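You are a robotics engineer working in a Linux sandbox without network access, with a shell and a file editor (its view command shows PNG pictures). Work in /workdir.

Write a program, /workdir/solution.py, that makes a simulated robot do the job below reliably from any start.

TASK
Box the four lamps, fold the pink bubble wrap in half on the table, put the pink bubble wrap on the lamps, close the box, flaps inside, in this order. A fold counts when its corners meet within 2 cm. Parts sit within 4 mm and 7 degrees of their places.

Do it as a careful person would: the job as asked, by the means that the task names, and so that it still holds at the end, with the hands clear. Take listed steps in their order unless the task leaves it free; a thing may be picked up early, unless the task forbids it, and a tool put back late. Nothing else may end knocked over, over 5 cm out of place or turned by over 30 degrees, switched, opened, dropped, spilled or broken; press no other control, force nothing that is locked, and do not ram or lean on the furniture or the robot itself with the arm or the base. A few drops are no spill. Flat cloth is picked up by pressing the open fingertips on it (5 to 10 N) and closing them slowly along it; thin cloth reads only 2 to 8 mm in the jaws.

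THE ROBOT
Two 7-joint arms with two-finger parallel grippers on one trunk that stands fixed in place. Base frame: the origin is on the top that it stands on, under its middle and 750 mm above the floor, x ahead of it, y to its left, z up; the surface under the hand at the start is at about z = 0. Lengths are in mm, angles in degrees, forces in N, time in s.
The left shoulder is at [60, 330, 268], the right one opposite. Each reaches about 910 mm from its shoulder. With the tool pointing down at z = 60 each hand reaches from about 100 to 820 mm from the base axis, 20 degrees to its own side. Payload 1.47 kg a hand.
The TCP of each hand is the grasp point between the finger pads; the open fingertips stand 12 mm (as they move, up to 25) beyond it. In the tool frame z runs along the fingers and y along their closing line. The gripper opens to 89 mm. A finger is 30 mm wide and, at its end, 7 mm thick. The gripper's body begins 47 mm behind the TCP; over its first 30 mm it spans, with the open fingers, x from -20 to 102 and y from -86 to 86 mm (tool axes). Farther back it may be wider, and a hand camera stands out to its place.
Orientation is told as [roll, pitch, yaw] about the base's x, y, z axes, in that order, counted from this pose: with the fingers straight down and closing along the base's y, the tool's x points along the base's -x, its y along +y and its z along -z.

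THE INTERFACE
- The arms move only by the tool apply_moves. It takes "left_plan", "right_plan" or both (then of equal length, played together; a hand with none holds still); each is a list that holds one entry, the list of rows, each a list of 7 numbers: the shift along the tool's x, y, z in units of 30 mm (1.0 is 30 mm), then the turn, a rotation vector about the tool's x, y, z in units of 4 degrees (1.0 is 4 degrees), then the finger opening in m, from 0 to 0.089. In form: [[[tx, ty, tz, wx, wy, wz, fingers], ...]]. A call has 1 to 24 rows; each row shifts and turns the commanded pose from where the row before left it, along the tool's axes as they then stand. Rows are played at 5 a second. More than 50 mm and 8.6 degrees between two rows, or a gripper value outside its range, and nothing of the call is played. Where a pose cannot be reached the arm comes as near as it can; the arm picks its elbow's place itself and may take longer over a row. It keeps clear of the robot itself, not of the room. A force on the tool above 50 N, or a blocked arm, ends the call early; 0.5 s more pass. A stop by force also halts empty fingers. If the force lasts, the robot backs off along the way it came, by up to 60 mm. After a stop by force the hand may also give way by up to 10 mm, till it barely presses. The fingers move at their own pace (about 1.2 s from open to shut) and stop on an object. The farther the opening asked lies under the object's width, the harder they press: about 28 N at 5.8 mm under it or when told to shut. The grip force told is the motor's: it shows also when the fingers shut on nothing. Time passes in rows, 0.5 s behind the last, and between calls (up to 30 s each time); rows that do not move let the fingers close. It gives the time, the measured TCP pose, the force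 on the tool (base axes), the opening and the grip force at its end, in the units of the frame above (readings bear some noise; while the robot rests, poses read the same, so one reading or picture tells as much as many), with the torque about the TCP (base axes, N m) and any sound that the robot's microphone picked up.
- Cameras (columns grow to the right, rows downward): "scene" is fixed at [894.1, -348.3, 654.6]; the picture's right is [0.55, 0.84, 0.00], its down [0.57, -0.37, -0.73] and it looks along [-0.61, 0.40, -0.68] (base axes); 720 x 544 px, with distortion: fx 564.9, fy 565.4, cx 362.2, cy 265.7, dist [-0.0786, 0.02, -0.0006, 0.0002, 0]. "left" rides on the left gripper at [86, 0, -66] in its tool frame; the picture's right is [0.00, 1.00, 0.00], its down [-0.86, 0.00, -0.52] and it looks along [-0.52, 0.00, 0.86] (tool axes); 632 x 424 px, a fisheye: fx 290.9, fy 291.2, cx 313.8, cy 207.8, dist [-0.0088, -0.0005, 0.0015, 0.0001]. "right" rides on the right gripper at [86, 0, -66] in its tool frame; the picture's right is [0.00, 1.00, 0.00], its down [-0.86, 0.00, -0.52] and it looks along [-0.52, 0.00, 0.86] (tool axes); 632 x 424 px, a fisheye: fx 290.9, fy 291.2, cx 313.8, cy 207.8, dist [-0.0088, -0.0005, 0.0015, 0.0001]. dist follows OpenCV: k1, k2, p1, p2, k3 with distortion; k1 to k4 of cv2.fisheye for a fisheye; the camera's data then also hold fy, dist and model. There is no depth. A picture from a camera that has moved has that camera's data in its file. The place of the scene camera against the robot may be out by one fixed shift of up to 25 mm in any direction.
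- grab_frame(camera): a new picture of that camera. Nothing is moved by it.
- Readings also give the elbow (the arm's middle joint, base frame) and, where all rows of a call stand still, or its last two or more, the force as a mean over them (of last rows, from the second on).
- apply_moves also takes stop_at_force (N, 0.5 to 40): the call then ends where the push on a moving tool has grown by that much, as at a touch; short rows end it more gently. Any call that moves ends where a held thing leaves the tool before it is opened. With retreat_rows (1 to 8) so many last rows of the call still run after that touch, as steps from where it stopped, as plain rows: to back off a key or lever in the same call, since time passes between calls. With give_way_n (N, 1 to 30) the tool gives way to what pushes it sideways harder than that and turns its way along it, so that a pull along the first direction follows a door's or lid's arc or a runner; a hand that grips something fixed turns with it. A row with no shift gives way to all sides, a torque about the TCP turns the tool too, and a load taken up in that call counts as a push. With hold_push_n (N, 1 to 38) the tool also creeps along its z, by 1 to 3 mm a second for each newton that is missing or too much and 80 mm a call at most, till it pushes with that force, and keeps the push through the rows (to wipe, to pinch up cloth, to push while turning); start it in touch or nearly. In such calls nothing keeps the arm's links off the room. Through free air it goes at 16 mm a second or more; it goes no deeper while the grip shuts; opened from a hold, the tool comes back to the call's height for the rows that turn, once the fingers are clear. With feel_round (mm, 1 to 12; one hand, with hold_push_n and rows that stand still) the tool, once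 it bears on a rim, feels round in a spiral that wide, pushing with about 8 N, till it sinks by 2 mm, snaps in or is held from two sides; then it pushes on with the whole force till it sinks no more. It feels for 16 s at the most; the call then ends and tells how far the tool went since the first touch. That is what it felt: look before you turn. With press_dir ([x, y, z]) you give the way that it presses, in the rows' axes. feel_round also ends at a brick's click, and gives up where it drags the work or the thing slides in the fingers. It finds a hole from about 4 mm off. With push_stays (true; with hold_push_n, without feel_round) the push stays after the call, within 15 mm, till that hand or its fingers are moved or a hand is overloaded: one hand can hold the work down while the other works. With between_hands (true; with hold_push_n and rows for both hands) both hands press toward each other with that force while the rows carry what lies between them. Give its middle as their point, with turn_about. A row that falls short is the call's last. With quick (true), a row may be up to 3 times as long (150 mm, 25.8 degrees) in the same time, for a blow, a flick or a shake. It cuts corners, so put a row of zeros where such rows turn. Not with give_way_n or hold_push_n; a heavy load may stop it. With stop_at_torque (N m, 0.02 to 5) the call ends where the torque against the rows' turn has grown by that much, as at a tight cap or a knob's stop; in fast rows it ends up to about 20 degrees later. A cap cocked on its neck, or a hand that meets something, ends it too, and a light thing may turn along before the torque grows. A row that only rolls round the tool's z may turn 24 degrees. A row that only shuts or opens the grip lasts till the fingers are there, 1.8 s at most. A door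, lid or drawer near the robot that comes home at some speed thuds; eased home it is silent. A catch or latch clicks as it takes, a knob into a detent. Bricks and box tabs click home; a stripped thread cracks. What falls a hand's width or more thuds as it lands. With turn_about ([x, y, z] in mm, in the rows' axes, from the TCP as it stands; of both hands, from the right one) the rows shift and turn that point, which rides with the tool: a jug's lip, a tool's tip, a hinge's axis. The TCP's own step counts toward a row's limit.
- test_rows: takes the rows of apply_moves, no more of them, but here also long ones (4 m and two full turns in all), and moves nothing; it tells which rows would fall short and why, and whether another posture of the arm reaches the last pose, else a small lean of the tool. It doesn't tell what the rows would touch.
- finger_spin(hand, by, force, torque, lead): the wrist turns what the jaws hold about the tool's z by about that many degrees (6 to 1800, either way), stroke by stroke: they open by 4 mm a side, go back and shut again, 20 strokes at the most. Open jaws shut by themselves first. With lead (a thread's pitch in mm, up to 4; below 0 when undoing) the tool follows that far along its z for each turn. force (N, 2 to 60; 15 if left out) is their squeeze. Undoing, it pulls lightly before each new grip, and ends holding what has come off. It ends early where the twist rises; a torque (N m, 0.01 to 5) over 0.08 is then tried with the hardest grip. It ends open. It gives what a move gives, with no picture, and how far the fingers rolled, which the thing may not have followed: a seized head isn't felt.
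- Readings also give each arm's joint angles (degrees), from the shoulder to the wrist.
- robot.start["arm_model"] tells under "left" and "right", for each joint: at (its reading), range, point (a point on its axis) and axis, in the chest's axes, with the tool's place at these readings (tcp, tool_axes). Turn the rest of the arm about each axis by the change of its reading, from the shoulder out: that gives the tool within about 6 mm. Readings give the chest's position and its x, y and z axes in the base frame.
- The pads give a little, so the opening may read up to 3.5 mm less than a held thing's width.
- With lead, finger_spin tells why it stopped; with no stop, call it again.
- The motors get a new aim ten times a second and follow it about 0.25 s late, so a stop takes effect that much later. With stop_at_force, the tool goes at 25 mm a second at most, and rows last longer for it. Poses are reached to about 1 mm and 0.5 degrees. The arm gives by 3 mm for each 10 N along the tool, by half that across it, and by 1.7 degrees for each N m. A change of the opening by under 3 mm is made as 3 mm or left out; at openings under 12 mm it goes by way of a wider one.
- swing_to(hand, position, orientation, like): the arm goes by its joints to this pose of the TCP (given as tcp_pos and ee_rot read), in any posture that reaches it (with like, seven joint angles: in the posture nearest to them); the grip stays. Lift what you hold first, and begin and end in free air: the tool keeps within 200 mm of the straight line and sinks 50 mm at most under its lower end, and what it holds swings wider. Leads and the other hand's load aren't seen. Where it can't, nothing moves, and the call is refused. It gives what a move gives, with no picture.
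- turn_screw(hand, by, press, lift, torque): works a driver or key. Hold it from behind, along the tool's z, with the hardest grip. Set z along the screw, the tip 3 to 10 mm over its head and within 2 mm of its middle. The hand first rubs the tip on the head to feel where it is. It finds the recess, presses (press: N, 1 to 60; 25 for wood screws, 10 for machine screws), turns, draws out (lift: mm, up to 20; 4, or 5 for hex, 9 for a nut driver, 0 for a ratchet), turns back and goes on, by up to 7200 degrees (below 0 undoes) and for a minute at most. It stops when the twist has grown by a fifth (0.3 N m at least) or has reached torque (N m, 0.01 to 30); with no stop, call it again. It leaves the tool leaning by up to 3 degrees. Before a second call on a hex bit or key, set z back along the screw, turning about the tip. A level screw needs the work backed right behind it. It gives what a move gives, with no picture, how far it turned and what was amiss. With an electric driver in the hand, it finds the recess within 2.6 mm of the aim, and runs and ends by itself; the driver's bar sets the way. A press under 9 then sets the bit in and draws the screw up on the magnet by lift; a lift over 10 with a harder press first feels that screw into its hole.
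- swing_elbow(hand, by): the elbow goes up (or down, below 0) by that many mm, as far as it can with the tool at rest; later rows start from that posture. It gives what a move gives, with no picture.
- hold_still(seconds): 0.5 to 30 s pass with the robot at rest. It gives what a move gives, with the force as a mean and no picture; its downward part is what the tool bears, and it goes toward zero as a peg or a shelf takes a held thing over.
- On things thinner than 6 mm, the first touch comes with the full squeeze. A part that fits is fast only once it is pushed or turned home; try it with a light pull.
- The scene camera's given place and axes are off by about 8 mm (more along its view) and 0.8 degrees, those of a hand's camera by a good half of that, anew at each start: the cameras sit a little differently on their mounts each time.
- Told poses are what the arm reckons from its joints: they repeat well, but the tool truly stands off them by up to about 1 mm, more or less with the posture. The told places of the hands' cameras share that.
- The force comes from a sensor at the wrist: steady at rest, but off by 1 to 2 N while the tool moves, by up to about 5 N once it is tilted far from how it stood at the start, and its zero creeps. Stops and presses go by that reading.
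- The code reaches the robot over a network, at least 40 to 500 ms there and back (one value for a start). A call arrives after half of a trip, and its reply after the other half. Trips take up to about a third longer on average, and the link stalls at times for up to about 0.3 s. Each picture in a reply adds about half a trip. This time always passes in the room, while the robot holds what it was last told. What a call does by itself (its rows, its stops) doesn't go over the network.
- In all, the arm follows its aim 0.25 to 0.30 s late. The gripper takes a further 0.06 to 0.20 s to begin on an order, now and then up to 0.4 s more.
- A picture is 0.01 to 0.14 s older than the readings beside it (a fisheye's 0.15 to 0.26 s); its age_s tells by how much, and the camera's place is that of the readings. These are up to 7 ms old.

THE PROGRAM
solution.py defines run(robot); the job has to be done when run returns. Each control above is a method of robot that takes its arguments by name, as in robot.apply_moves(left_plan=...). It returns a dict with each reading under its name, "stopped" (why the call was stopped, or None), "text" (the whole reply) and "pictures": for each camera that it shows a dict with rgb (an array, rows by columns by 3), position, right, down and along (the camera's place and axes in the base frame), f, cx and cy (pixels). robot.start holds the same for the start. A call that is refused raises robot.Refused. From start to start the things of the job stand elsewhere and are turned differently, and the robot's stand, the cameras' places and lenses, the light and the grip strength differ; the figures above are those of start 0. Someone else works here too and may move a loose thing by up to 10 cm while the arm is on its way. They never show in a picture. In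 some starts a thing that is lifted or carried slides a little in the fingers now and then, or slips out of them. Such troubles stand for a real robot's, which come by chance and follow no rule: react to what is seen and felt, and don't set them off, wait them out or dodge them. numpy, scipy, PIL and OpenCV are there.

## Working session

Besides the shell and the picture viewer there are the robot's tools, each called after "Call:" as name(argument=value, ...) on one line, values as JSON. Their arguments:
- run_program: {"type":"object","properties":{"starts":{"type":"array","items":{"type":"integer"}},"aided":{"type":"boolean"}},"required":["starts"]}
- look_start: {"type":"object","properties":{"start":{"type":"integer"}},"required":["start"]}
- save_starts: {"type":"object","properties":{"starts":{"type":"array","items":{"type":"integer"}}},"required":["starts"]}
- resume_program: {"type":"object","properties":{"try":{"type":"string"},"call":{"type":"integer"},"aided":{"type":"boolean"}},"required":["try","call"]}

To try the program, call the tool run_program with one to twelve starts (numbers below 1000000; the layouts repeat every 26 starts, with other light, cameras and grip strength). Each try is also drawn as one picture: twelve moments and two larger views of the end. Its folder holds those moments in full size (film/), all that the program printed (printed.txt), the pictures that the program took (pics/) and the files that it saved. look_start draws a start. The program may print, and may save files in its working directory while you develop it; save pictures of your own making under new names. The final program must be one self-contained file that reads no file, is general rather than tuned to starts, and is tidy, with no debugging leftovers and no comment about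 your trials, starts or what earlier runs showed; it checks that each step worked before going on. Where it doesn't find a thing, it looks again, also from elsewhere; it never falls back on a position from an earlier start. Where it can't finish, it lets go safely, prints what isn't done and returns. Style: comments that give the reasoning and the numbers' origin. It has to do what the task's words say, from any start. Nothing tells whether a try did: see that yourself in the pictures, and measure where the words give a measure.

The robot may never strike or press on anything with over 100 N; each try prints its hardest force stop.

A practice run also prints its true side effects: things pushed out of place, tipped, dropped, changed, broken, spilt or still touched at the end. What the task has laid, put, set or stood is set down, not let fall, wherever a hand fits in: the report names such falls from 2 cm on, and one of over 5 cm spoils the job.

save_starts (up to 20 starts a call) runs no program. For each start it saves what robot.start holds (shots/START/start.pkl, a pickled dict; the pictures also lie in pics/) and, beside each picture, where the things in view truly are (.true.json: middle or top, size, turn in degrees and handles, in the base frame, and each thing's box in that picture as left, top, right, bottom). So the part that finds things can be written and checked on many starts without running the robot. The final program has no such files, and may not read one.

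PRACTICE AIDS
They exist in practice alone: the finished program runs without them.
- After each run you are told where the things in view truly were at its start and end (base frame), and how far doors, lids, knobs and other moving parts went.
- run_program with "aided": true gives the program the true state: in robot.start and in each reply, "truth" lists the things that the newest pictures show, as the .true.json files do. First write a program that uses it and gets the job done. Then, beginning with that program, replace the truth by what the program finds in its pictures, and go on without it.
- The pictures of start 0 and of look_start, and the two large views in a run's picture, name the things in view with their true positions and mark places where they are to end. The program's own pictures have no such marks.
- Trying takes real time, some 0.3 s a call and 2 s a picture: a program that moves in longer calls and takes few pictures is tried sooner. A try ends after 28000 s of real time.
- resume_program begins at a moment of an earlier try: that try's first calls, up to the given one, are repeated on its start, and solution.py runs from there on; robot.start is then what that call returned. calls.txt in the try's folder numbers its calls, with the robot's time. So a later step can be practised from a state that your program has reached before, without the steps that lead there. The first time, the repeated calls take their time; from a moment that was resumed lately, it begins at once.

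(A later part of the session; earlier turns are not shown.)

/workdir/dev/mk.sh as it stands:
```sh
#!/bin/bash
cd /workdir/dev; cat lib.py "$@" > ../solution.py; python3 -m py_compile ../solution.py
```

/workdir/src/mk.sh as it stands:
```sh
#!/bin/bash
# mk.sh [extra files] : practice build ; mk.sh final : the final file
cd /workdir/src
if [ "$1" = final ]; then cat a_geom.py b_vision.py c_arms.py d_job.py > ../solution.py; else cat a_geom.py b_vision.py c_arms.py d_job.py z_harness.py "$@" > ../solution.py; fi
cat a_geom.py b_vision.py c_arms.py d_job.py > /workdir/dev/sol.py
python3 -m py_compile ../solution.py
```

View /workdir/dev/a.png

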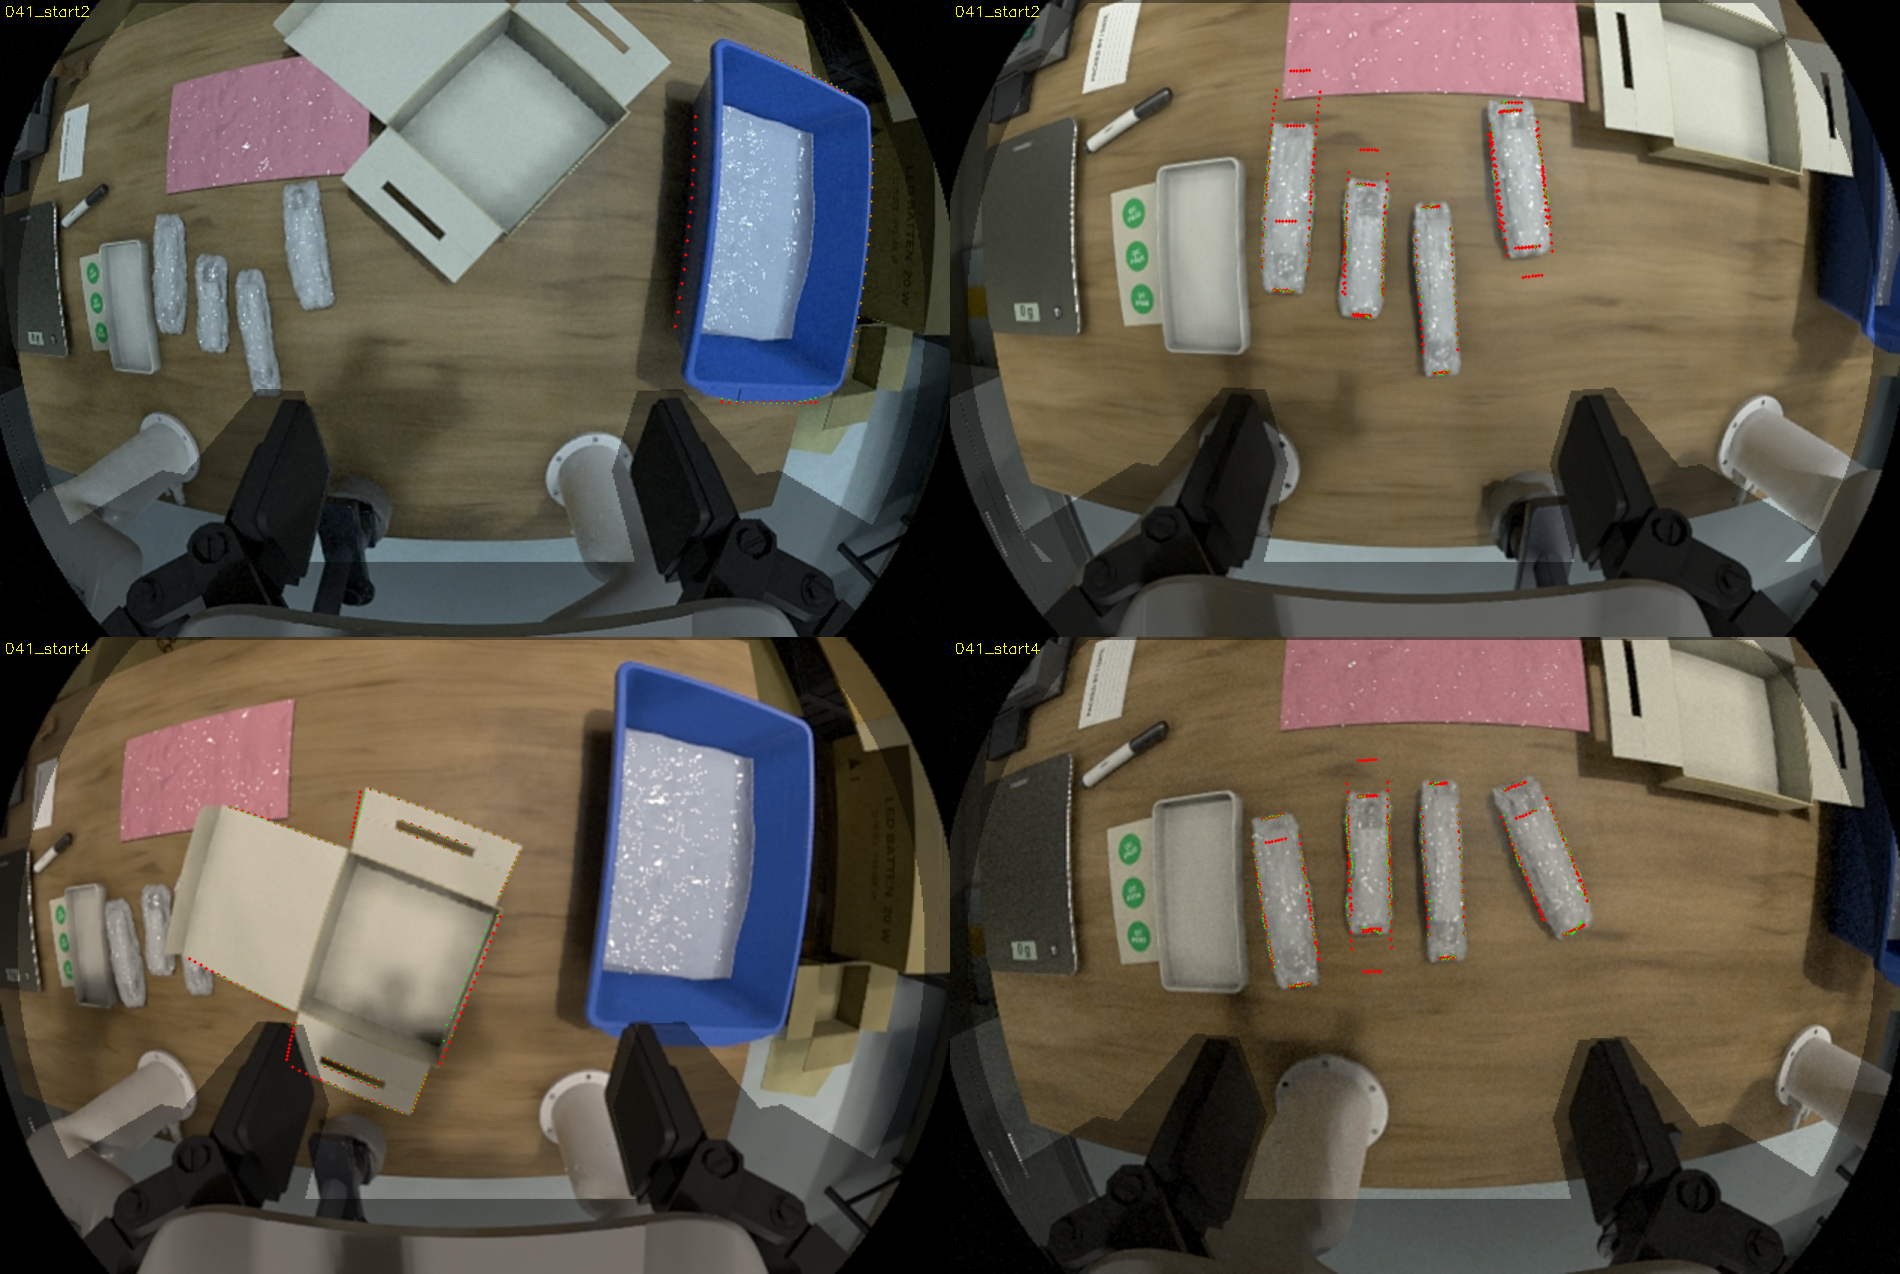

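```bash
cd /workdir; cat mk.sh; wc -l src/*; cat src/a_geom.py src/b_vision.py
```

```text
  117 src/a_geom.py
  402 src/b_vision.py
  170 src/c_arms.py
  569 src/d_job.py
    6 src/mk.sh
   79 src/z_harness.py
 1343 total
"""Pack four wrapped lamps and a folded sheet of bubble wrap into a mailer box, and close it.

Everything is found with the two hand cameras: a coarse search by colour on a flat chart of the
table, then a fit of the thing's known outline to the edges in the picture. Every step begins
with a look and ends with a check, so a step that went wrong can simply be begun again.
Lengths are in mm, angles in degrees, forces in N.
"""
from collections import namedtuple

import cv2
import numpy as np
from scipy.optimize import least_squares
from scipy.spatial.transform import Rotation

UP = np.array([0., 0., 1.])
FINGERS_DOWN = np.diag([-1., 1., -1.])  # the tool's axes at roll = pitch = yaw = 0
SHOULDER = {'left': np.array([60., 330., 0.]), 'right': np.array([60., -330., 0.])}
OTHER = {'left': 'right', 'right': 'left'}
CAMERA_IN_TOOL = np.array([86., 0., -66.])
OPEN = 89


class Setback(Exception):
    """A step did not work out."""


# ---------------------------------------------------------------- geometry

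def sind(angle):
    return np.sin(np.radians(angle))


def cosd(angle):
    return np.cos(np.radians(angle))


def norm(vector):
    return float(np.linalg.norm(vector))


def unit(vector):
    return np.asarray(vector, float) / norm(vector)


def level(angle):
    """The level unit vector with this heading."""
    return np.array([cosd(angle), sind(angle), 0.])


def heading(vector):
    return float(np.degrees(np.arctan2(vector[1], vector[0])))


def wrapped(angle, period=360):
    return (angle + period / 2) % period - period / 2


def at_height(point, z):
    return np.array([point[0], point[1], z], float)


def apart(a, b):
    """Distance along the table."""
    return norm(np.subtract(a[:2], b[:2]))


def turn(axis, angle):
    return Rotation.from_rotvec(unit(axis) * np.radians(angle)).as_matrix()


def pointing_down(yaw):
    """Fingers down; the camera is then on the side opposite to the heading `yaw`."""
    return turn(UP, yaw) @ FINGERS_DOWN


def leaning(yaw, toward, angle):
    """As pointing_down, with the wrist leant over toward a level direction."""
    return turn(np.cross(UP, toward), angle) @ pointing_down(yaw)


def yaw_and_lean(axes):
    """Undoes leaning(): the yaw, and the lean as a rotation vector."""
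    axis = np.cross(-UP, axes[:, 2])
    lean = axis / max(norm(axis), 1e-9) * np.arctan2(norm(axis), -axes[2, 2])
    return heading(-Rotation.from_rotvec(-lean).apply(axes[:, 0])), lean


def azimuth(hand, point, axes=FINGERS_DOWN):
    """Heading from the shoulder to the wrist, which the arm model puts 247 mm behind the TCP."""
    return heading(point - axes[:, 2] * 247 - SHOULDER[hand])


def easy_yaw(hand, point, yaw):
    """Of two opposite yaws the one with the camera outward, which keeps the last joint in mid range."""
    return yaw if abs(wrapped(yaw - azimuth(hand, point))) >= 90 else yaw + 180


def tip(opening):
    """How far the fingertips stand beyond the TCP: on their 55 mm links, 12 open and 25 shut."""
    return np.sqrt(55 ** 2 - (opening / 2 - 8.9) ** 2) - 30


class Frame:
    """Level axes of a thing on the table, from the (x, y, yaw) that begins its parameters."""

    def __init__(self, pose):
        self.centre, self.yaw = at_height(pose, 0), pose[2]
        self.u, self.v = level(self.yaw), level(self.yaw + 90)

    def at(self, u, v, z):
        u, v, z = (np.asarray(k, float)[..., None] for k in (u, v, z))
        return self.centre + u * self.u + v * self.v + z * UP

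    def local(self, point):
        return (point - self.centre) @ self.u, (point - self.centre) @ self.v


# ---------------------------------------------------------------- pictures

def chroma(rgb):
    """(log red/green, log blue/green): shade leaves it alone and a colour cast only shifts it."""
    logs = np.log(np.maximum(rgb, 0) + 2.)
    return np.stack([logs[..., 0] - logs[..., 1], logs[..., 2] - logs[..., 1]], -1)


def nearness(tint, wanted, radius):
    return np.clip(1.5 - np.linalg.norm(tint - wanted, axis=-1) / radius, 0, 1)


class Camera:
    """What is learnt about a hand camera in this run: its colour cast and how it sits on its mount.

    The colours are chromas measured in hand-camera pictures, counted from the table's wood or
    from the box's pale inside. Each colour test gives 0 (no) to 1 (yes).
    """
    PALE_FROM_WOOD = np.array([-.21, .355])

    def __init__(self):
        self.mount = np.zeros(6)  # shift (mm) and turn (degrees) from the told place, in its own axes
        self.wood = np.array([.2, -.47])
        self.pale = self.wood + self.PALE_FROM_WOOD

    def balance(self, view):
        """Takes the commonest woody colour in a wide view of the table for the wood."""
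        tints = chroma(cv2.blur(view.rgb, (5, 5)))[20:250:3, 120:510:3].reshape(-1, 2)
        for radius in (.25, .15, .1, .1):
            near = tints[np.linalg.norm(tints - self.wood, axis=1) < radius]
            if len(near):
                self.wood = np.median(near, 0)
        self.pale = self.wood + self.PALE_FROM_WOOD

    def pink(self, rgb):
        return nearness(chroma(rgb) - self.wood, (.28, .56), .25)

    def not_pink(self, rgb):
        return 1 - self.pink(rgb)

    def blue(self, rgb):
        return np.clip(((chroma(rgb) - self.wood) @ (-1, 1) - 1) / .4, 0, 1)

    def card(self, rgb):
        return nearness(chroma(rgb), self.pale, .17)

    def outer_card(self, rgb):
        return nearness(chroma(rgb) - self.wood, (-.15, .08), .1)

    def film(self, rgb):
        """The lamps' clear wrapping: only 0.11 bluer than the card, so it is counted from that."""
        tint = chroma(rgb) - self.pale
        bluer = tint @ (-.3, 1) / .11
        return np.clip(2 * bluer - .5, 0, 1) * (bluer < 2.5) * (np.abs(tint[..., 0] + .03) < .14)


class View:
    """One picture of a hand camera, with the pose of the hand that took it."""

    def __init__(self, camera, picture, tcp, axes, opening):
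        self.camera, self.picture = camera, picture
        self.rgb = picture['rgb'].astype(np.float32)
        self.smooth = cv2.GaussianBlur(self.rgb, (0, 0), 1.)
        self.told_place = np.array(picture['position'], float)
        self.told_axes = Rotation.from_matrix(np.column_stack([picture[k] for k in ('right', 'down', 'along')]))
        self.free = self._unhidden(tcp, axes, opening)

    @property
    def place(self):
        return self.told_place + self.told_axes.apply(self.camera.mount[:3])

    def project(self, points):
        """Pixels of points in the base frame, by OpenCV's fisheye model."""
        axes = (self.told_axes * Rotation.from_rotvec(np.radians(self.camera.mount[3:]))).as_matrix()
        x, y, z = np.moveaxis((points - self.place) @ axes, -1, 0)
        radius = np.hypot(x, y) + 1e-9
        angle = np.arctan2(radius, z)
        lens = self.picture
        scale = angle * np.polyval([*lens['dist'][::-1], 1], np.minimum(angle, 1.5) ** 2) / radius
        return np.stack([lens['cx'] + lens['f'] * scale * x, lens['cy'] + lens['fy'] * scale * y], -1)

    def _unhidden(self, tcp, axes, opening):
        """The lens's circle (60 degrees round its axis), less the fingers, their links and the body."""
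        free = np.zeros(self.rgb.shape[:2], np.uint8)
        cv2.circle(free, (int(self.picture['cx']), int(self.picture['cy'])), int(1.04 * self.picture['f']), 1, -1)
        gap, end = opening / 2, tip(opening)
        blade = [(gap - 2, end + 1), (gap + 11, end + 1), (gap + 19, end - 30), (gap - 2, end - 45)]
        links = [(gap + 3, end - 30), (gap + 26, end - 30), (95, -47), (gap + 3, -50)]
        for side in (-1, 1):
            for part in (blade, links):
                corners = np.array([(x, side * y, z) for x in (-16, 16) for y, z in part])
                pixels = self.project(tcp + corners @ axes.T).astype(np.int32)
                cv2.fillConvexPoly(free, cv2.convexHull(pixels), 0)
        free[:2] = free[-50:] = 0
        return free

    @staticmethod
    def sample(image, pixels):
        """The image at any array of pixels; cv2.remap wants them as a picture of limited size."""
        flat = pixels.reshape(-1, 2).astype(np.float32)
        rows = np.pad(flat, ((0, -len(flat) % 1024), (0, 0))).reshape(-1, 1024, 2)
        values = cv2.remap(image, rows, None, cv2.INTER_LINEAR).reshape(-1, *image.shape[2:])
        return values[:len(flat)].reshape(*pixels.shape[:-1], *image.shape[2:])

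    def chart(self, points, colour):
        """For each point +1 if it shows in this colour, -1 if in another, 0 if it is hidden."""
        pixels = self.project(points)
        score = colour(self.camera, self.sample(self.smooth, pixels))
        return ((2 * score - 1) * (self.sample(self.free, pixels) > 0)).astype(np.float32)

    def share(self, points, colour):
        """Which part of the points that can be seen shows in this colour."""
        chart = self.chart(points, colour)
        return (chart > 0).sum() / max(1, (chart != 0).sum())

    def edges(self, outline, colour, reach):
        """Looks across an outline, up to `reach` pixels either way, for where the colour ends."""
        points, along, outward = outline
        pixels = self.project(points)
        tangent = self.project(points + along) - pixels
        tangent /= np.linalg.norm(tangent, axis=1, keepdims=True) + 1e-9
        normal = tangent[:, ::-1] * (-1, 1)
        normal *= np.sign(((self.project(points + outward) - pixels) * normal).sum(1, keepdims=True))
        steps = np.arange(-reach - 4, reach + 4.1, .5)
        lines = pixels[:, None] + normal[:, None] * steps[None, :, None]
        profile = np.mean([self.sample(self.rgb, lines + tangent[:, None] * k) for k in (-1.5, -.5, .5, 1.5)], 0)
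        free = self.sample(self.free, lines) > 0
        # The best step in the colour's score, over 3.5 pixels on either side, the nearer the better.
        sums = np.pad(np.cumsum(colour(self.camera, profile), 1), ((0, 0), (1, 0)))
        i, row = np.arange(8, len(steps) - 8), np.arange(len(points))
        drop = (sums[:, i - 1] - sums[:, i - 8] - sums[:, i + 9] + sums[:, i + 2]) / 7
        drop *= free[:, i - 8] & free[:, i] & free[:, i + 8]
        best = np.argmax(drop - .2 * np.abs(steps[i]) / reach, 1)
        found, index = drop[row, best] > .45, i[best]
        # The score is not linear in the pixel values, so the edge itself is put where the raw
        # colours are mixed half and half.
        for _ in range(2):
            index = np.clip(index, 8, len(steps) - 9)
            window = profile[row[:, None], index[:, None] + np.arange(-8, 9)]
            inner, outer = window[:, :4].mean(1, keepdims=True), window[:, -4:].mean(1, keepdims=True)
            mix = ((window[:, 4:13] - outer) * (inner - outer)).sum(2) / (((inner - outer) ** 2).sum(2) + 1)
            offset = steps[index] + (np.clip(mix, -.2, 1.2).sum(1) - 4.5) / 2
            index = np.round((offset - steps[0]) * 2).astype(int)
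        visible = free[:, len(steps) // 2 - 8] & free[:, len(steps) // 2 + 8]
        return Edges(found, visible, pixels + normal * offset[:, None], normal)


Edges = namedtuple('Edges', 'found visible pixels normal')


# ---------------------------------------------------------------- shapes
# A shape has parameters that begin with (x, y, yaw), with `spread`, how far each may stray from
# a guess; an outline for the fine fit; and a template, at one height, for the coarse search.
# The sizes were measured by fitting these outlines to calibrated pictures.

def trace(*lines):
    """Points, directions and outward directions along lines given as (from, to, outward, count)."""
    points, along, outward = [], [], []
    for start, end, out, count in lines:
        points.append(start + (end - start) * ((np.arange(count) + .5) / count)[:, None])
        along += [unit(end - start)] * count
        outward += [out] * count
    return np.vstack(points), np.array(along), np.array(outward)


def rectangle(u, v, half_u, half_v, rim):
    """Template: +1 inside, -1 in a rim round it."""
    return 2. * ((abs(u) < half_u) & (abs(v) < half_v)) - ((abs(u) < half_u + rim) & (abs(v) < half_v + rim))


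class Box(Frame):
    """The mailer box, 200 x 182 x 60: u runs along the lid's hinge, v from the front wall to it.

    Parameters: x, y, yaw and the angles of the lid, the -u flap and the +u flap (0 is shut).
    """
    colour, height, period, span = Camera.card, 60, 360, 320
    rest, spread, slack = (182, 180, 152), (20, 20, 5, 4, 4, 4), 1.2
    INSIDE = 98  # from the middle to the inner face of a side wall

    def on_lid(self, angle, u, r):
        """The point r from the hinge; the tuck's crease is at r = 176."""
        return self.at(u, 91 - r * cosd(angle), 62 + r * sind(angle))

    def on_flap(self, side, angle, v, r):
        return self.at(side * (100 - r * cosd(angle)), v, 58 + r * sind(angle))

    def covers(self, point, margin):
        return bool(self.footprint(*self.local(point), margin))

    @staticmethod
    def footprint(u, v, margin):
        body_and_lid = (abs(u) < 100 + margin) & (v > -91 - margin) & (v < 275 + margin)
        return body_and_lid | (u > -176 - margin) & (u < 167 + margin) & (abs(v - 3) < 85 + margin)

    @classmethod
    def template(cls, u, v):
        """The inside counts for nothing, since it may be filled."""
        return 2. * cls.footprint(u, v, 0) - cls.footprint(u, v, 25) - ((abs(u) < 95) & (abs(v) < 86))

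    @classmethod
    def outline(cls, pose, eye):
        box = cls(pose)
        lines = [(box.at(-95, -91, 60), box.at(95, -91, 60), -box.v, 20)]
        for side, angle in ((-1, pose[4]), (1, pose[5])):
            lines.append((box.on_lid(pose[3], side * 99.7, 8), box.on_lid(pose[3], side * 99.7, 170), side * box.u, 16))
            if angle > 90:
                # A flap that is folded out: its ends, its free edge and the sides of its slot.
                for v0, r0, v1, r1, out, count in (
                        (-82, 8, -82, 72, -box.v, 10), (87.2, 12, 87.2, 72, box.v, 10),
                        (-77, 76, 82, 76, side * box.u, 16),
                        (-35, 42.8, 42, 42.8, side * box.u, 8), (-35, 53.9, 42, 53.9, -side * box.u, 8)):
                    lines.append((box.on_flap(side, angle, v0, r0), box.on_flap(side, angle, v1, r1), out, count))
        return trace(*lines)


class Bin(Frame):
    """The blue bin: its rim is 395 x 261 and 130 high, its foot 40 smaller all round."""
    colour, height, period, span = Camera.blue, 128, 180, 260
    rest, spread, slack = (), (20, 20, 5), 3

    def clearance(self, point):
        """How far a point on the box's side of the bin is from the rim."""
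        return abs(self.local(point)[1]) - 130

    @staticmethod
    def template(u, v):
        return rectangle(u, v, 197, 130, 25) - ((abs(u) < 170) & (abs(v) < 105))

    @classmethod
    def outline(cls, pose, eye):
        frame, lines = cls(pose), []
        for side in (-1, 1):
            for out, along, half in ((side * frame.v, frame.u * 150, 130.5), (side * frame.u, frame.v * 85, 197.5)):
                rim, foot = frame.centre + out * half + UP * 128, frame.centre + out * (half - 40)
                edge = max(rim, foot, key=lambda p: (p - eye) @ out / (eye - p)[2])
                lines.append((edge - along, edge + along, out, 16))
        return trace(*lines)


class FlatWrap(Frame):
    """The pink sheet lying open: 165 along u, 310 along v."""
    colour, height, period, span = Camera.pink, 3, 180, 200
    rest, spread, slack = (), (30, 30, 10), 1.5

    @staticmethod
    def template(u, v):
        return rectangle(u, v, 82, 155, 20)

    @classmethod
    def outline(cls, pose, eye):
        sheet = cls(pose)
        return trace(*[(sheet.at(s * 82.3, -148, 3), sheet.at(s * 82.3, 148, 3), s * sheet.u, 30) for s in (-1, 1)],
                     *[(sheet.at(-76, s * 154.8, 3), sheet.at(76, s * 154.8, 3), s * sheet.v, 18) for s in (-1, 1)])


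class FoldedWrap(Frame):
    """The sheet folded in half: the free edges lie at -v, and at +v the fold stands as a 45 mm loop.

    Parameters: the middle of the fold, its yaw, the sheet's width at the free edges, and its
    length at the -u and at the +u side.
    """
    colour, height, period, span = Camera.pink, 15, 360, 200
    rest, spread, slack = (170, 148, 148), (30, 30, 10, 15, 20, 20), 4

    @staticmethod
    def template(u, v):
        return rectangle(u, v + 74, 86, 76, 20)

    @classmethod
    def outline(cls, pose, eye):
        sheet, half = cls(pose), pose[3] / 2
        slant = (pose[5] - pose[4]) * 70 / 165
        length = (pose[4] + pose[5]) / 2
        return trace((sheet.at(-70, 0, 26), sheet.at(70, 0, 26), sheet.v, 20),
                     (sheet.at(-70, slant - length, 5), sheet.at(70, -slant - length, 5), -sheet.v, 20),
                     *[(sheet.at(s * half, -120, 6), sheet.at(s * half, -70, 14), s * sheet.u, 12) for s in (-1, 1)])


class Lamp(Frame):
    """A wrapped lamp, lying along u: an oval bar 42 high that tapers to an edge at each end.

    Parameters: x, y, yaw, length and width as they show, and the height of its axis.
    """
    colour, height, period, span = Camera.film, 22, 180, 110
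    rest, spread, slack = (152, 41, 20), (20, 20, 10, 20, 10, .01), 4
    BULGE = 5.6  # the jaws meet the highest bubbles, which stand this much beyond the mean outline

    @staticmethod
    def template(u, v):
        return rectangle(u, v, 70, 20, 14) * (abs(u) < 70)

    @classmethod
    def outline(cls, pose, eye):
        lamp, lines = cls(pose), []
        half, wide, z = pose[3] / 2, pose[4] / 2, pose[5]
        for side in (-1, 1):
            # Where the line of sight grazes the oval.
            out = unit(np.cross(lamp.u, lamp.at(0, side * wide, z) - eye))
            out *= np.sign(out @ lamp.v * side)
            v, rise = np.array([wide ** 2 * (out @ lamp.v), 18 ** 2 * out[2]]) / np.hypot(wide * (out @ lamp.v), 18 * out[2])
            lines.append((lamp.at(18 - half, v, z + rise), lamp.at(half - 18, v, z + rise), out, 16))
            lines.append((lamp.at(side * half, -wide / 2, z + 2), lamp.at(side * half, wide / 2, z + 2), side * lamp.u, 7))
        return trace(*lines)


# ---------------------------------------------------------------- finding things

def fit(shape, views, guess, reaches=(12, 4, 3), with_mount=False):
    """Fits a shape to the edges in some views of one camera, and if asked that camera's mount too.

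    Gives the parameters and their support: the part of the visible outline that met an edge.
    That is taken apart for the edges along u and along v, since either kind alone lets it slide.
    """
    camera, size = views[0].camera, len(guess)
    prior, spread = np.array(guess, float), np.array(shape.spread, float)
    now = prior
    if with_mount:
        # A hand camera is told to be off by about 4 mm and 0.5 degrees.
        prior, now = np.r_[prior, np.zeros(6)], np.r_[prior, camera.mount]
        spread = np.r_[spread, 4, 4, 4, .5, .5, .5]

    def misses(values):
        if with_mount:
            camera.mount = values[size:]
        return np.concatenate([
            ((view.project(shape.outline(values, view.place)[0]) - seen.pixels) * seen.normal).sum(1)
            for view, seen in zip(views, edges)])

    for reach in reaches:
        edges = [view.edges(shape.outline(now, view.place), shape.colour, reach) for view in views]
        found = np.concatenate([seen.found for seen in edges])
        for step in range(5):
            # Gauss-Newton, with weights that shut out false edges more and more.
            miss = misses(now)
            slope = np.stack([(misses(now + nudge) - miss) / .05 for nudge in np.eye(len(now)) * .05], 1)
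            weight = found / (1 + (miss / max(.6 * shape.slack, reach / 2 ** step)) ** 2) ** 2
            now = now - np.linalg.solve(slope.T @ (slope * weight[:, None]) + np.diag(spread ** -2),
                                        slope.T @ (weight * miss) + (now - prior) / spread ** 2)
    met = found & (np.abs(misses(now)) < shape.slack)
    visible = np.concatenate([seen.visible for seen in edges])
    along_u = np.tile(np.abs(shape.outline(now, views[0].place)[1] @ level(now[2])) > .7, len(views))
    support = min((met & visible & kind).sum() / max(8, (visible & kind).sum()) for kind in (along_u, ~along_u))
    return now[:size], support


def candidates(shape, view, count, apart_by=40):
    """The best places for a shape's template on a chart of the table, at 4 mm and 4 degrees."""
    grid = np.stack([*np.meshgrid(np.arange(60., 800, 4), np.arange(-860., 640, 4), indexing='ij'),
                     np.full((185, 375), float(shape.height))], -1)
    chart = view.chart(grid, shape.colour)
    x, y = np.meshgrid(*[np.arange(-(shape.span // 4), shape.span // 4 + 1) * 4.] * 2, indexing='ij')
    best, best_yaw = np.full(chart.shape, -1.), np.zeros(chart.shape)
    for yaw in np.arange(-shape.period / 2, shape.period / 2, 4):
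        kernel = shape.template(x * cosd(yaw) + y * sind(yaw), y * cosd(yaw) - x * sind(yaw))
        kernel = kernel / np.where(kernel > 0, kernel[kernel > 0].sum(), -kernel[kernel < 0].sum()) / 2
        score = cv2.filter2D(chart, -1, kernel.astype(np.float32), borderType=cv2.BORDER_CONSTANT)
        best_yaw[score > best] = yaw
        best = np.maximum(best, score)
    for _ in range(count):
        peak = np.unravel_index(best.argmax(), best.shape)
        if best[peak] < .3:
            return
        yield np.array([*grid[peak][:2], best_yaw[peak], *shape.rest])
        best[np.linalg.norm(grid - grid[peak], axis=-1) < apart_by] = -1


def locate(shape, view, guess=None):
    """The shape's parameters, or None: where it was last seen if it is still there, else anywhere."""
    if guess is not None:
        pose, support = fit(shape, [view], guess)
        if support > .6:
            return pose
    fits = [fit(shape, [view], pose) for pose in candidates(shape, view, 4)]
    pose, support = max(fits, key=lambda result: result[1], default=(None, 0))
    return pose if support > .5 else None


def find_lamps(view):
    """Every clear bar of a lamp's size (they show 131 to 168 long and 34 to 47 wide) on the table."""
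    lamps = []
    for guess in candidates(Lamp, view, 12, apart_by=30):
        pose, support = fit(Lamp, [view], guess, reaches=(22, 8, 5))
        if support > .6 and 115 < pose[3] < 182 and 27 < pose[4] < 54 and all(apart(pose, p) > 25 for p in lamps):
            lamps.append(pose)
    return lamps


def learn_card(view, pose):
    """Takes the card's colour from the open lid, where the picture shows it."""
    u, r = np.meshgrid(np.arange(-80, 81, 10), np.arange(15, 120, 10))
    points = Box(pose).on_lid(pose[3], u, r)
    pixels = view.project(points[view.chart(points, Camera.card) > 0])
    if len(pixels) > 30:
        view.camera.pale = np.median(chroma(view.sample(view.smooth, pixels)), 0)


def lamp_columns(view, box):
    """For each mm across the box's inside, how much of its middle 100 mm along v is lamp."""
    u, v = np.meshgrid(np.arange(-Box.INSIDE, Box.INSIDE + 1), np.arange(-50, 51, 2))
    return (view.chart(box.at(u, v, 28), Camera.film) > 0).mean(0)

cat: mk.sh: No such file or directory
```

```bash
cd /workdir; cat src/c_arms.py
```

```text
# ---------------------------------------------------------------- moving

# A waypoint. What is None stays as it was; `rows` is the least number of rows (0.2 s each).
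To = namedtuple('To', 'place axes opening rows', defaults=(None, None, None, 1))


class Arms:
    """Turns waypoints in the base frame into the robot's rows, and keeps the latest readings."""
    # Beside the work, out of the other hand's way and of its pictures.
    PARKED = {'left': np.array([250., 590., 320.]), 'right': np.array([330., -480., 300.])}
    # A swing may sink 50 mm; from here the fingertips still clear the bin (130), the highest thing.
    SWING_HEIGHT = 210

    def __init__(self, robot):
        self.robot, self.reading = robot, robot.start
        self.models, self.chest = robot.start['arm_model'], np.array(robot.start['chest position'], float)
        self.cameras = {hand: Camera() for hand in SHOULDER}
        self.place, self.axes = {}, {}  # as last commanded
        self.opening = {hand: OPEN for hand in SHOULDER}
        for hand in SHOULDER:
            self._adopt(hand)

    def tcp(self, hand):
        return np.array(self.reading[hand + '_tcp_pos'], float)

    def tool_axes(self, hand):
        return Rotation.from_euler('xyz', self.reading[hand + '_ee_rot'], degrees=True).as_matrix() @ FINGERS_DOWN

    def width(self, hand):
        return self.reading[hand + '_grip_width']

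    def squeeze(self, hand):
        return self.reading[hand + '_grasp_force']

    def _adopt(self, hand):
        self.place[hand], self.axes[hand] = self.tcp(hand), self.tool_axes(hand)

    def _call(self, control, **arguments):
        try:
            reply = getattr(self.robot, control)(**arguments)
        except self.robot.Refused as refusal:
            raise Setback(f'{control} was refused: {refusal}') from None
        if 'left_tcp_pos' in reply:
            self.reading = reply
        return reply

    def wait(self, seconds):
        self._call('hold_still', seconds=seconds)

    def look(self, hand):
        """A picture lags its readings by up to 0.26 s, so the hand rests first."""
        self.wait(.5)
        picture = self._call('grab_frame', camera=hand)['pictures'][hand]
        return View(self.cameras[hand], picture, self.tcp(hand), self.tool_axes(hand), self.width(hand))

    def poses(self, hand, way, step=45, turn_step=8):
        """One (place, axes, opening) a row. The yaw goes the way round that the last joint allows."""
        place, axes, opening = self.place[hand], self.axes[hand], self.opening[hand]
        yaw, lean = yaw_and_lean(axes)
        last_joint = self.reading[hand + '_joint angles'][6]
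        wound = azimuth(hand, place, axes) + 180 + (last_joint if hand == 'left' else -last_joint)
        yaw = wound + wrapped(yaw - wound)
        poses = []
        for to in way:
            new_place = place if to.place is None else np.asarray(to.place, float)
            new_opening = opening if to.opening is None else to.opening
            new_yaw, new_lean = yaw, lean
            if to.axes is not None:
                new_yaw, new_lean = yaw_and_lean(to.axes)
                facing = azimuth(hand, new_place, to.axes)
                new_yaw = facing + (new_yaw - facing) % 360
            angle = abs(new_yaw - yaw) + np.degrees(norm(new_lean - lean))
            count = max(to.rows, int(np.ceil(max(norm(new_place - place) / step, angle / turn_step) - 1e-6)))
            for k in np.arange(1, count + 1) / count:
                tilt = Rotation.from_rotvec(lean + (new_lean - lean) * k).as_matrix()
                poses.append((place + (new_place - place) * k, tilt @ pointing_down(yaw + (new_yaw - yaw) * k),
                              opening + (new_opening - opening) * k))
            place, opening, yaw, lean = new_place, new_opening, new_yaw, new_lean
        return poses

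    def _rows(self, hand, poses):
        place, axes, rows = self.place[hand], self.axes[hand], []
        for new_place, new_axes, opening in poses:
            spin = Rotation.from_matrix(axes.T @ new_axes).as_rotvec(degrees=True)
            row = *(axes.T @ (new_place - place) / 30), *(spin / 4), np.clip(opening, 0, OPEN) / 1000
            rows.append([float(number) for number in row])
            place, axes = new_place, new_axes
        return rows

    def play(self, plans, **options):
        """Plays equally long lists of poses, one for each hand. True if an asked-for touch ended it."""
        for first in range(0, len(next(iter(plans.values()))), 24):
            parts = {hand: poses[first:first + 24] for hand, poses in plans.items()}
            rows = {hand + '_plan': [self._rows(hand, poses)] for hand, poses in parts.items()}
            stopped = self._call('apply_moves', **rows, **options)['stopped']
            short = False
            for hand, poses in parts.items():
                self.place[hand], self.axes[hand], self.opening[hand] = poses[-1]
                missed = norm(self.tcp(hand) - self.place[hand]) > 12
                if stopped or missed or 'hold_push_n' in options:
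                    self._adopt(hand)
                short |= missed and 'hold_push_n' not in options
            if stopped and 'as was asked' in stopped:
                return True
            if stopped or short:
                raise Setback(stopped or 'a hand fell short of its aim')
        return False

    def go(self, hand, *way, step=45, turn_step=8, **options):
        return self.play({hand: self.poses(hand, way, step, turn_step)}, **options)

    def grip(self, hand, opening):
        self.go(hand, To(opening=opening))

    def shift(self, hand, by, **options):
        return self.go(hand, To(self.place[hand] + by), **options)

    def rise(self, hand, z):
        if self.place[hand][2] < z - 1:
            self.go(hand, To(at_height(self.place[hand], z)))

    def _posture(self, hand, place, axes):
        """Joint angles for a pose with the elbow straight up (third joint at 0), far from all limits."""
        model = self.models[hand]

        def error(free):
            spin, shift = np.eye(3), np.zeros(3)
            for rest, point, axis, angle in zip(model['at'], model['point'], model['axis'], np.insert(free, 2, 0)):
                joint = turn(axis, angle - rest)
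                spin, shift = spin @ joint, shift + spin @ (point - joint @ point)
            twist = Rotation.from_matrix(spin @ np.transpose(model['tool_axes']) @ axes.T).as_rotvec()
            return np.r_[spin @ model['tcp'] + shift + self.chest - place, 200 * twist]

        sign, facing = (1 if hand == 'right' else -1), azimuth(hand, place, axes)
        low, high = np.delete(model['range'], 2, 0).T
        seed = [sign * facing, 0, 115, 0, 65, sign * (180 - (yaw_and_lean(axes)[0] - facing) % 360)]
        best = least_squares(error, np.clip(seed, low + 1, high - 1), bounds=(low, high), max_nfev=60)
        return np.insert(best.x, 2, 0)

    def swing(self, hand, place, axes):
        """To a pose in free air by the joints, which also undoes any drift of the elbow."""
        self.rise(hand, self.SWING_HEIGHT)
        place = np.asarray(place, float)
        angles = Rotation.from_matrix(axes @ FINGERS_DOWN).as_euler('xyz', degrees=True)
        reply = self._call('swing_to', hand=hand, position=place.tolist(), orientation=angles.tolist(),
                           like=self._posture(hand, place, axes).tolist())
        self.place[hand], self.axes[hand] = place, axes
        if reply['stopped'] or norm(self.tcp(hand) - place) > 12:
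            self._adopt(hand)
            raise Setback(reply['stopped'] or 'a swing fell short of its aim')

    def park(self, hand):
        spot = self.PARKED[hand]
        if norm(self.place[hand] - spot) > 5:
            self.swing(hand, spot, pointing_down(azimuth(hand, spot) + 180))

    def view(self, hand, target, distance, bearing=None, tilt=0):
        """Looks at a point along a bearing (if none: back toward the shoulder), `tilt` off the vertical.

        The camera looks 31 degrees off the fingers. Leaning the hand by 21 of them puts the
        target a little above the picture's middle, clear of the fingers.
        """
        if bearing is None:
            bearing = heading(SHOULDER[hand] - target)
        axes = leaning(bearing, -level(bearing), tilt - 21)
        sight = level(bearing) * sind(tilt) - UP * cosd(tilt)
        self.swing(hand, target - sight * distance - axes @ CAMERA_IN_TOOL, axes)
        return self.look(hand)
```

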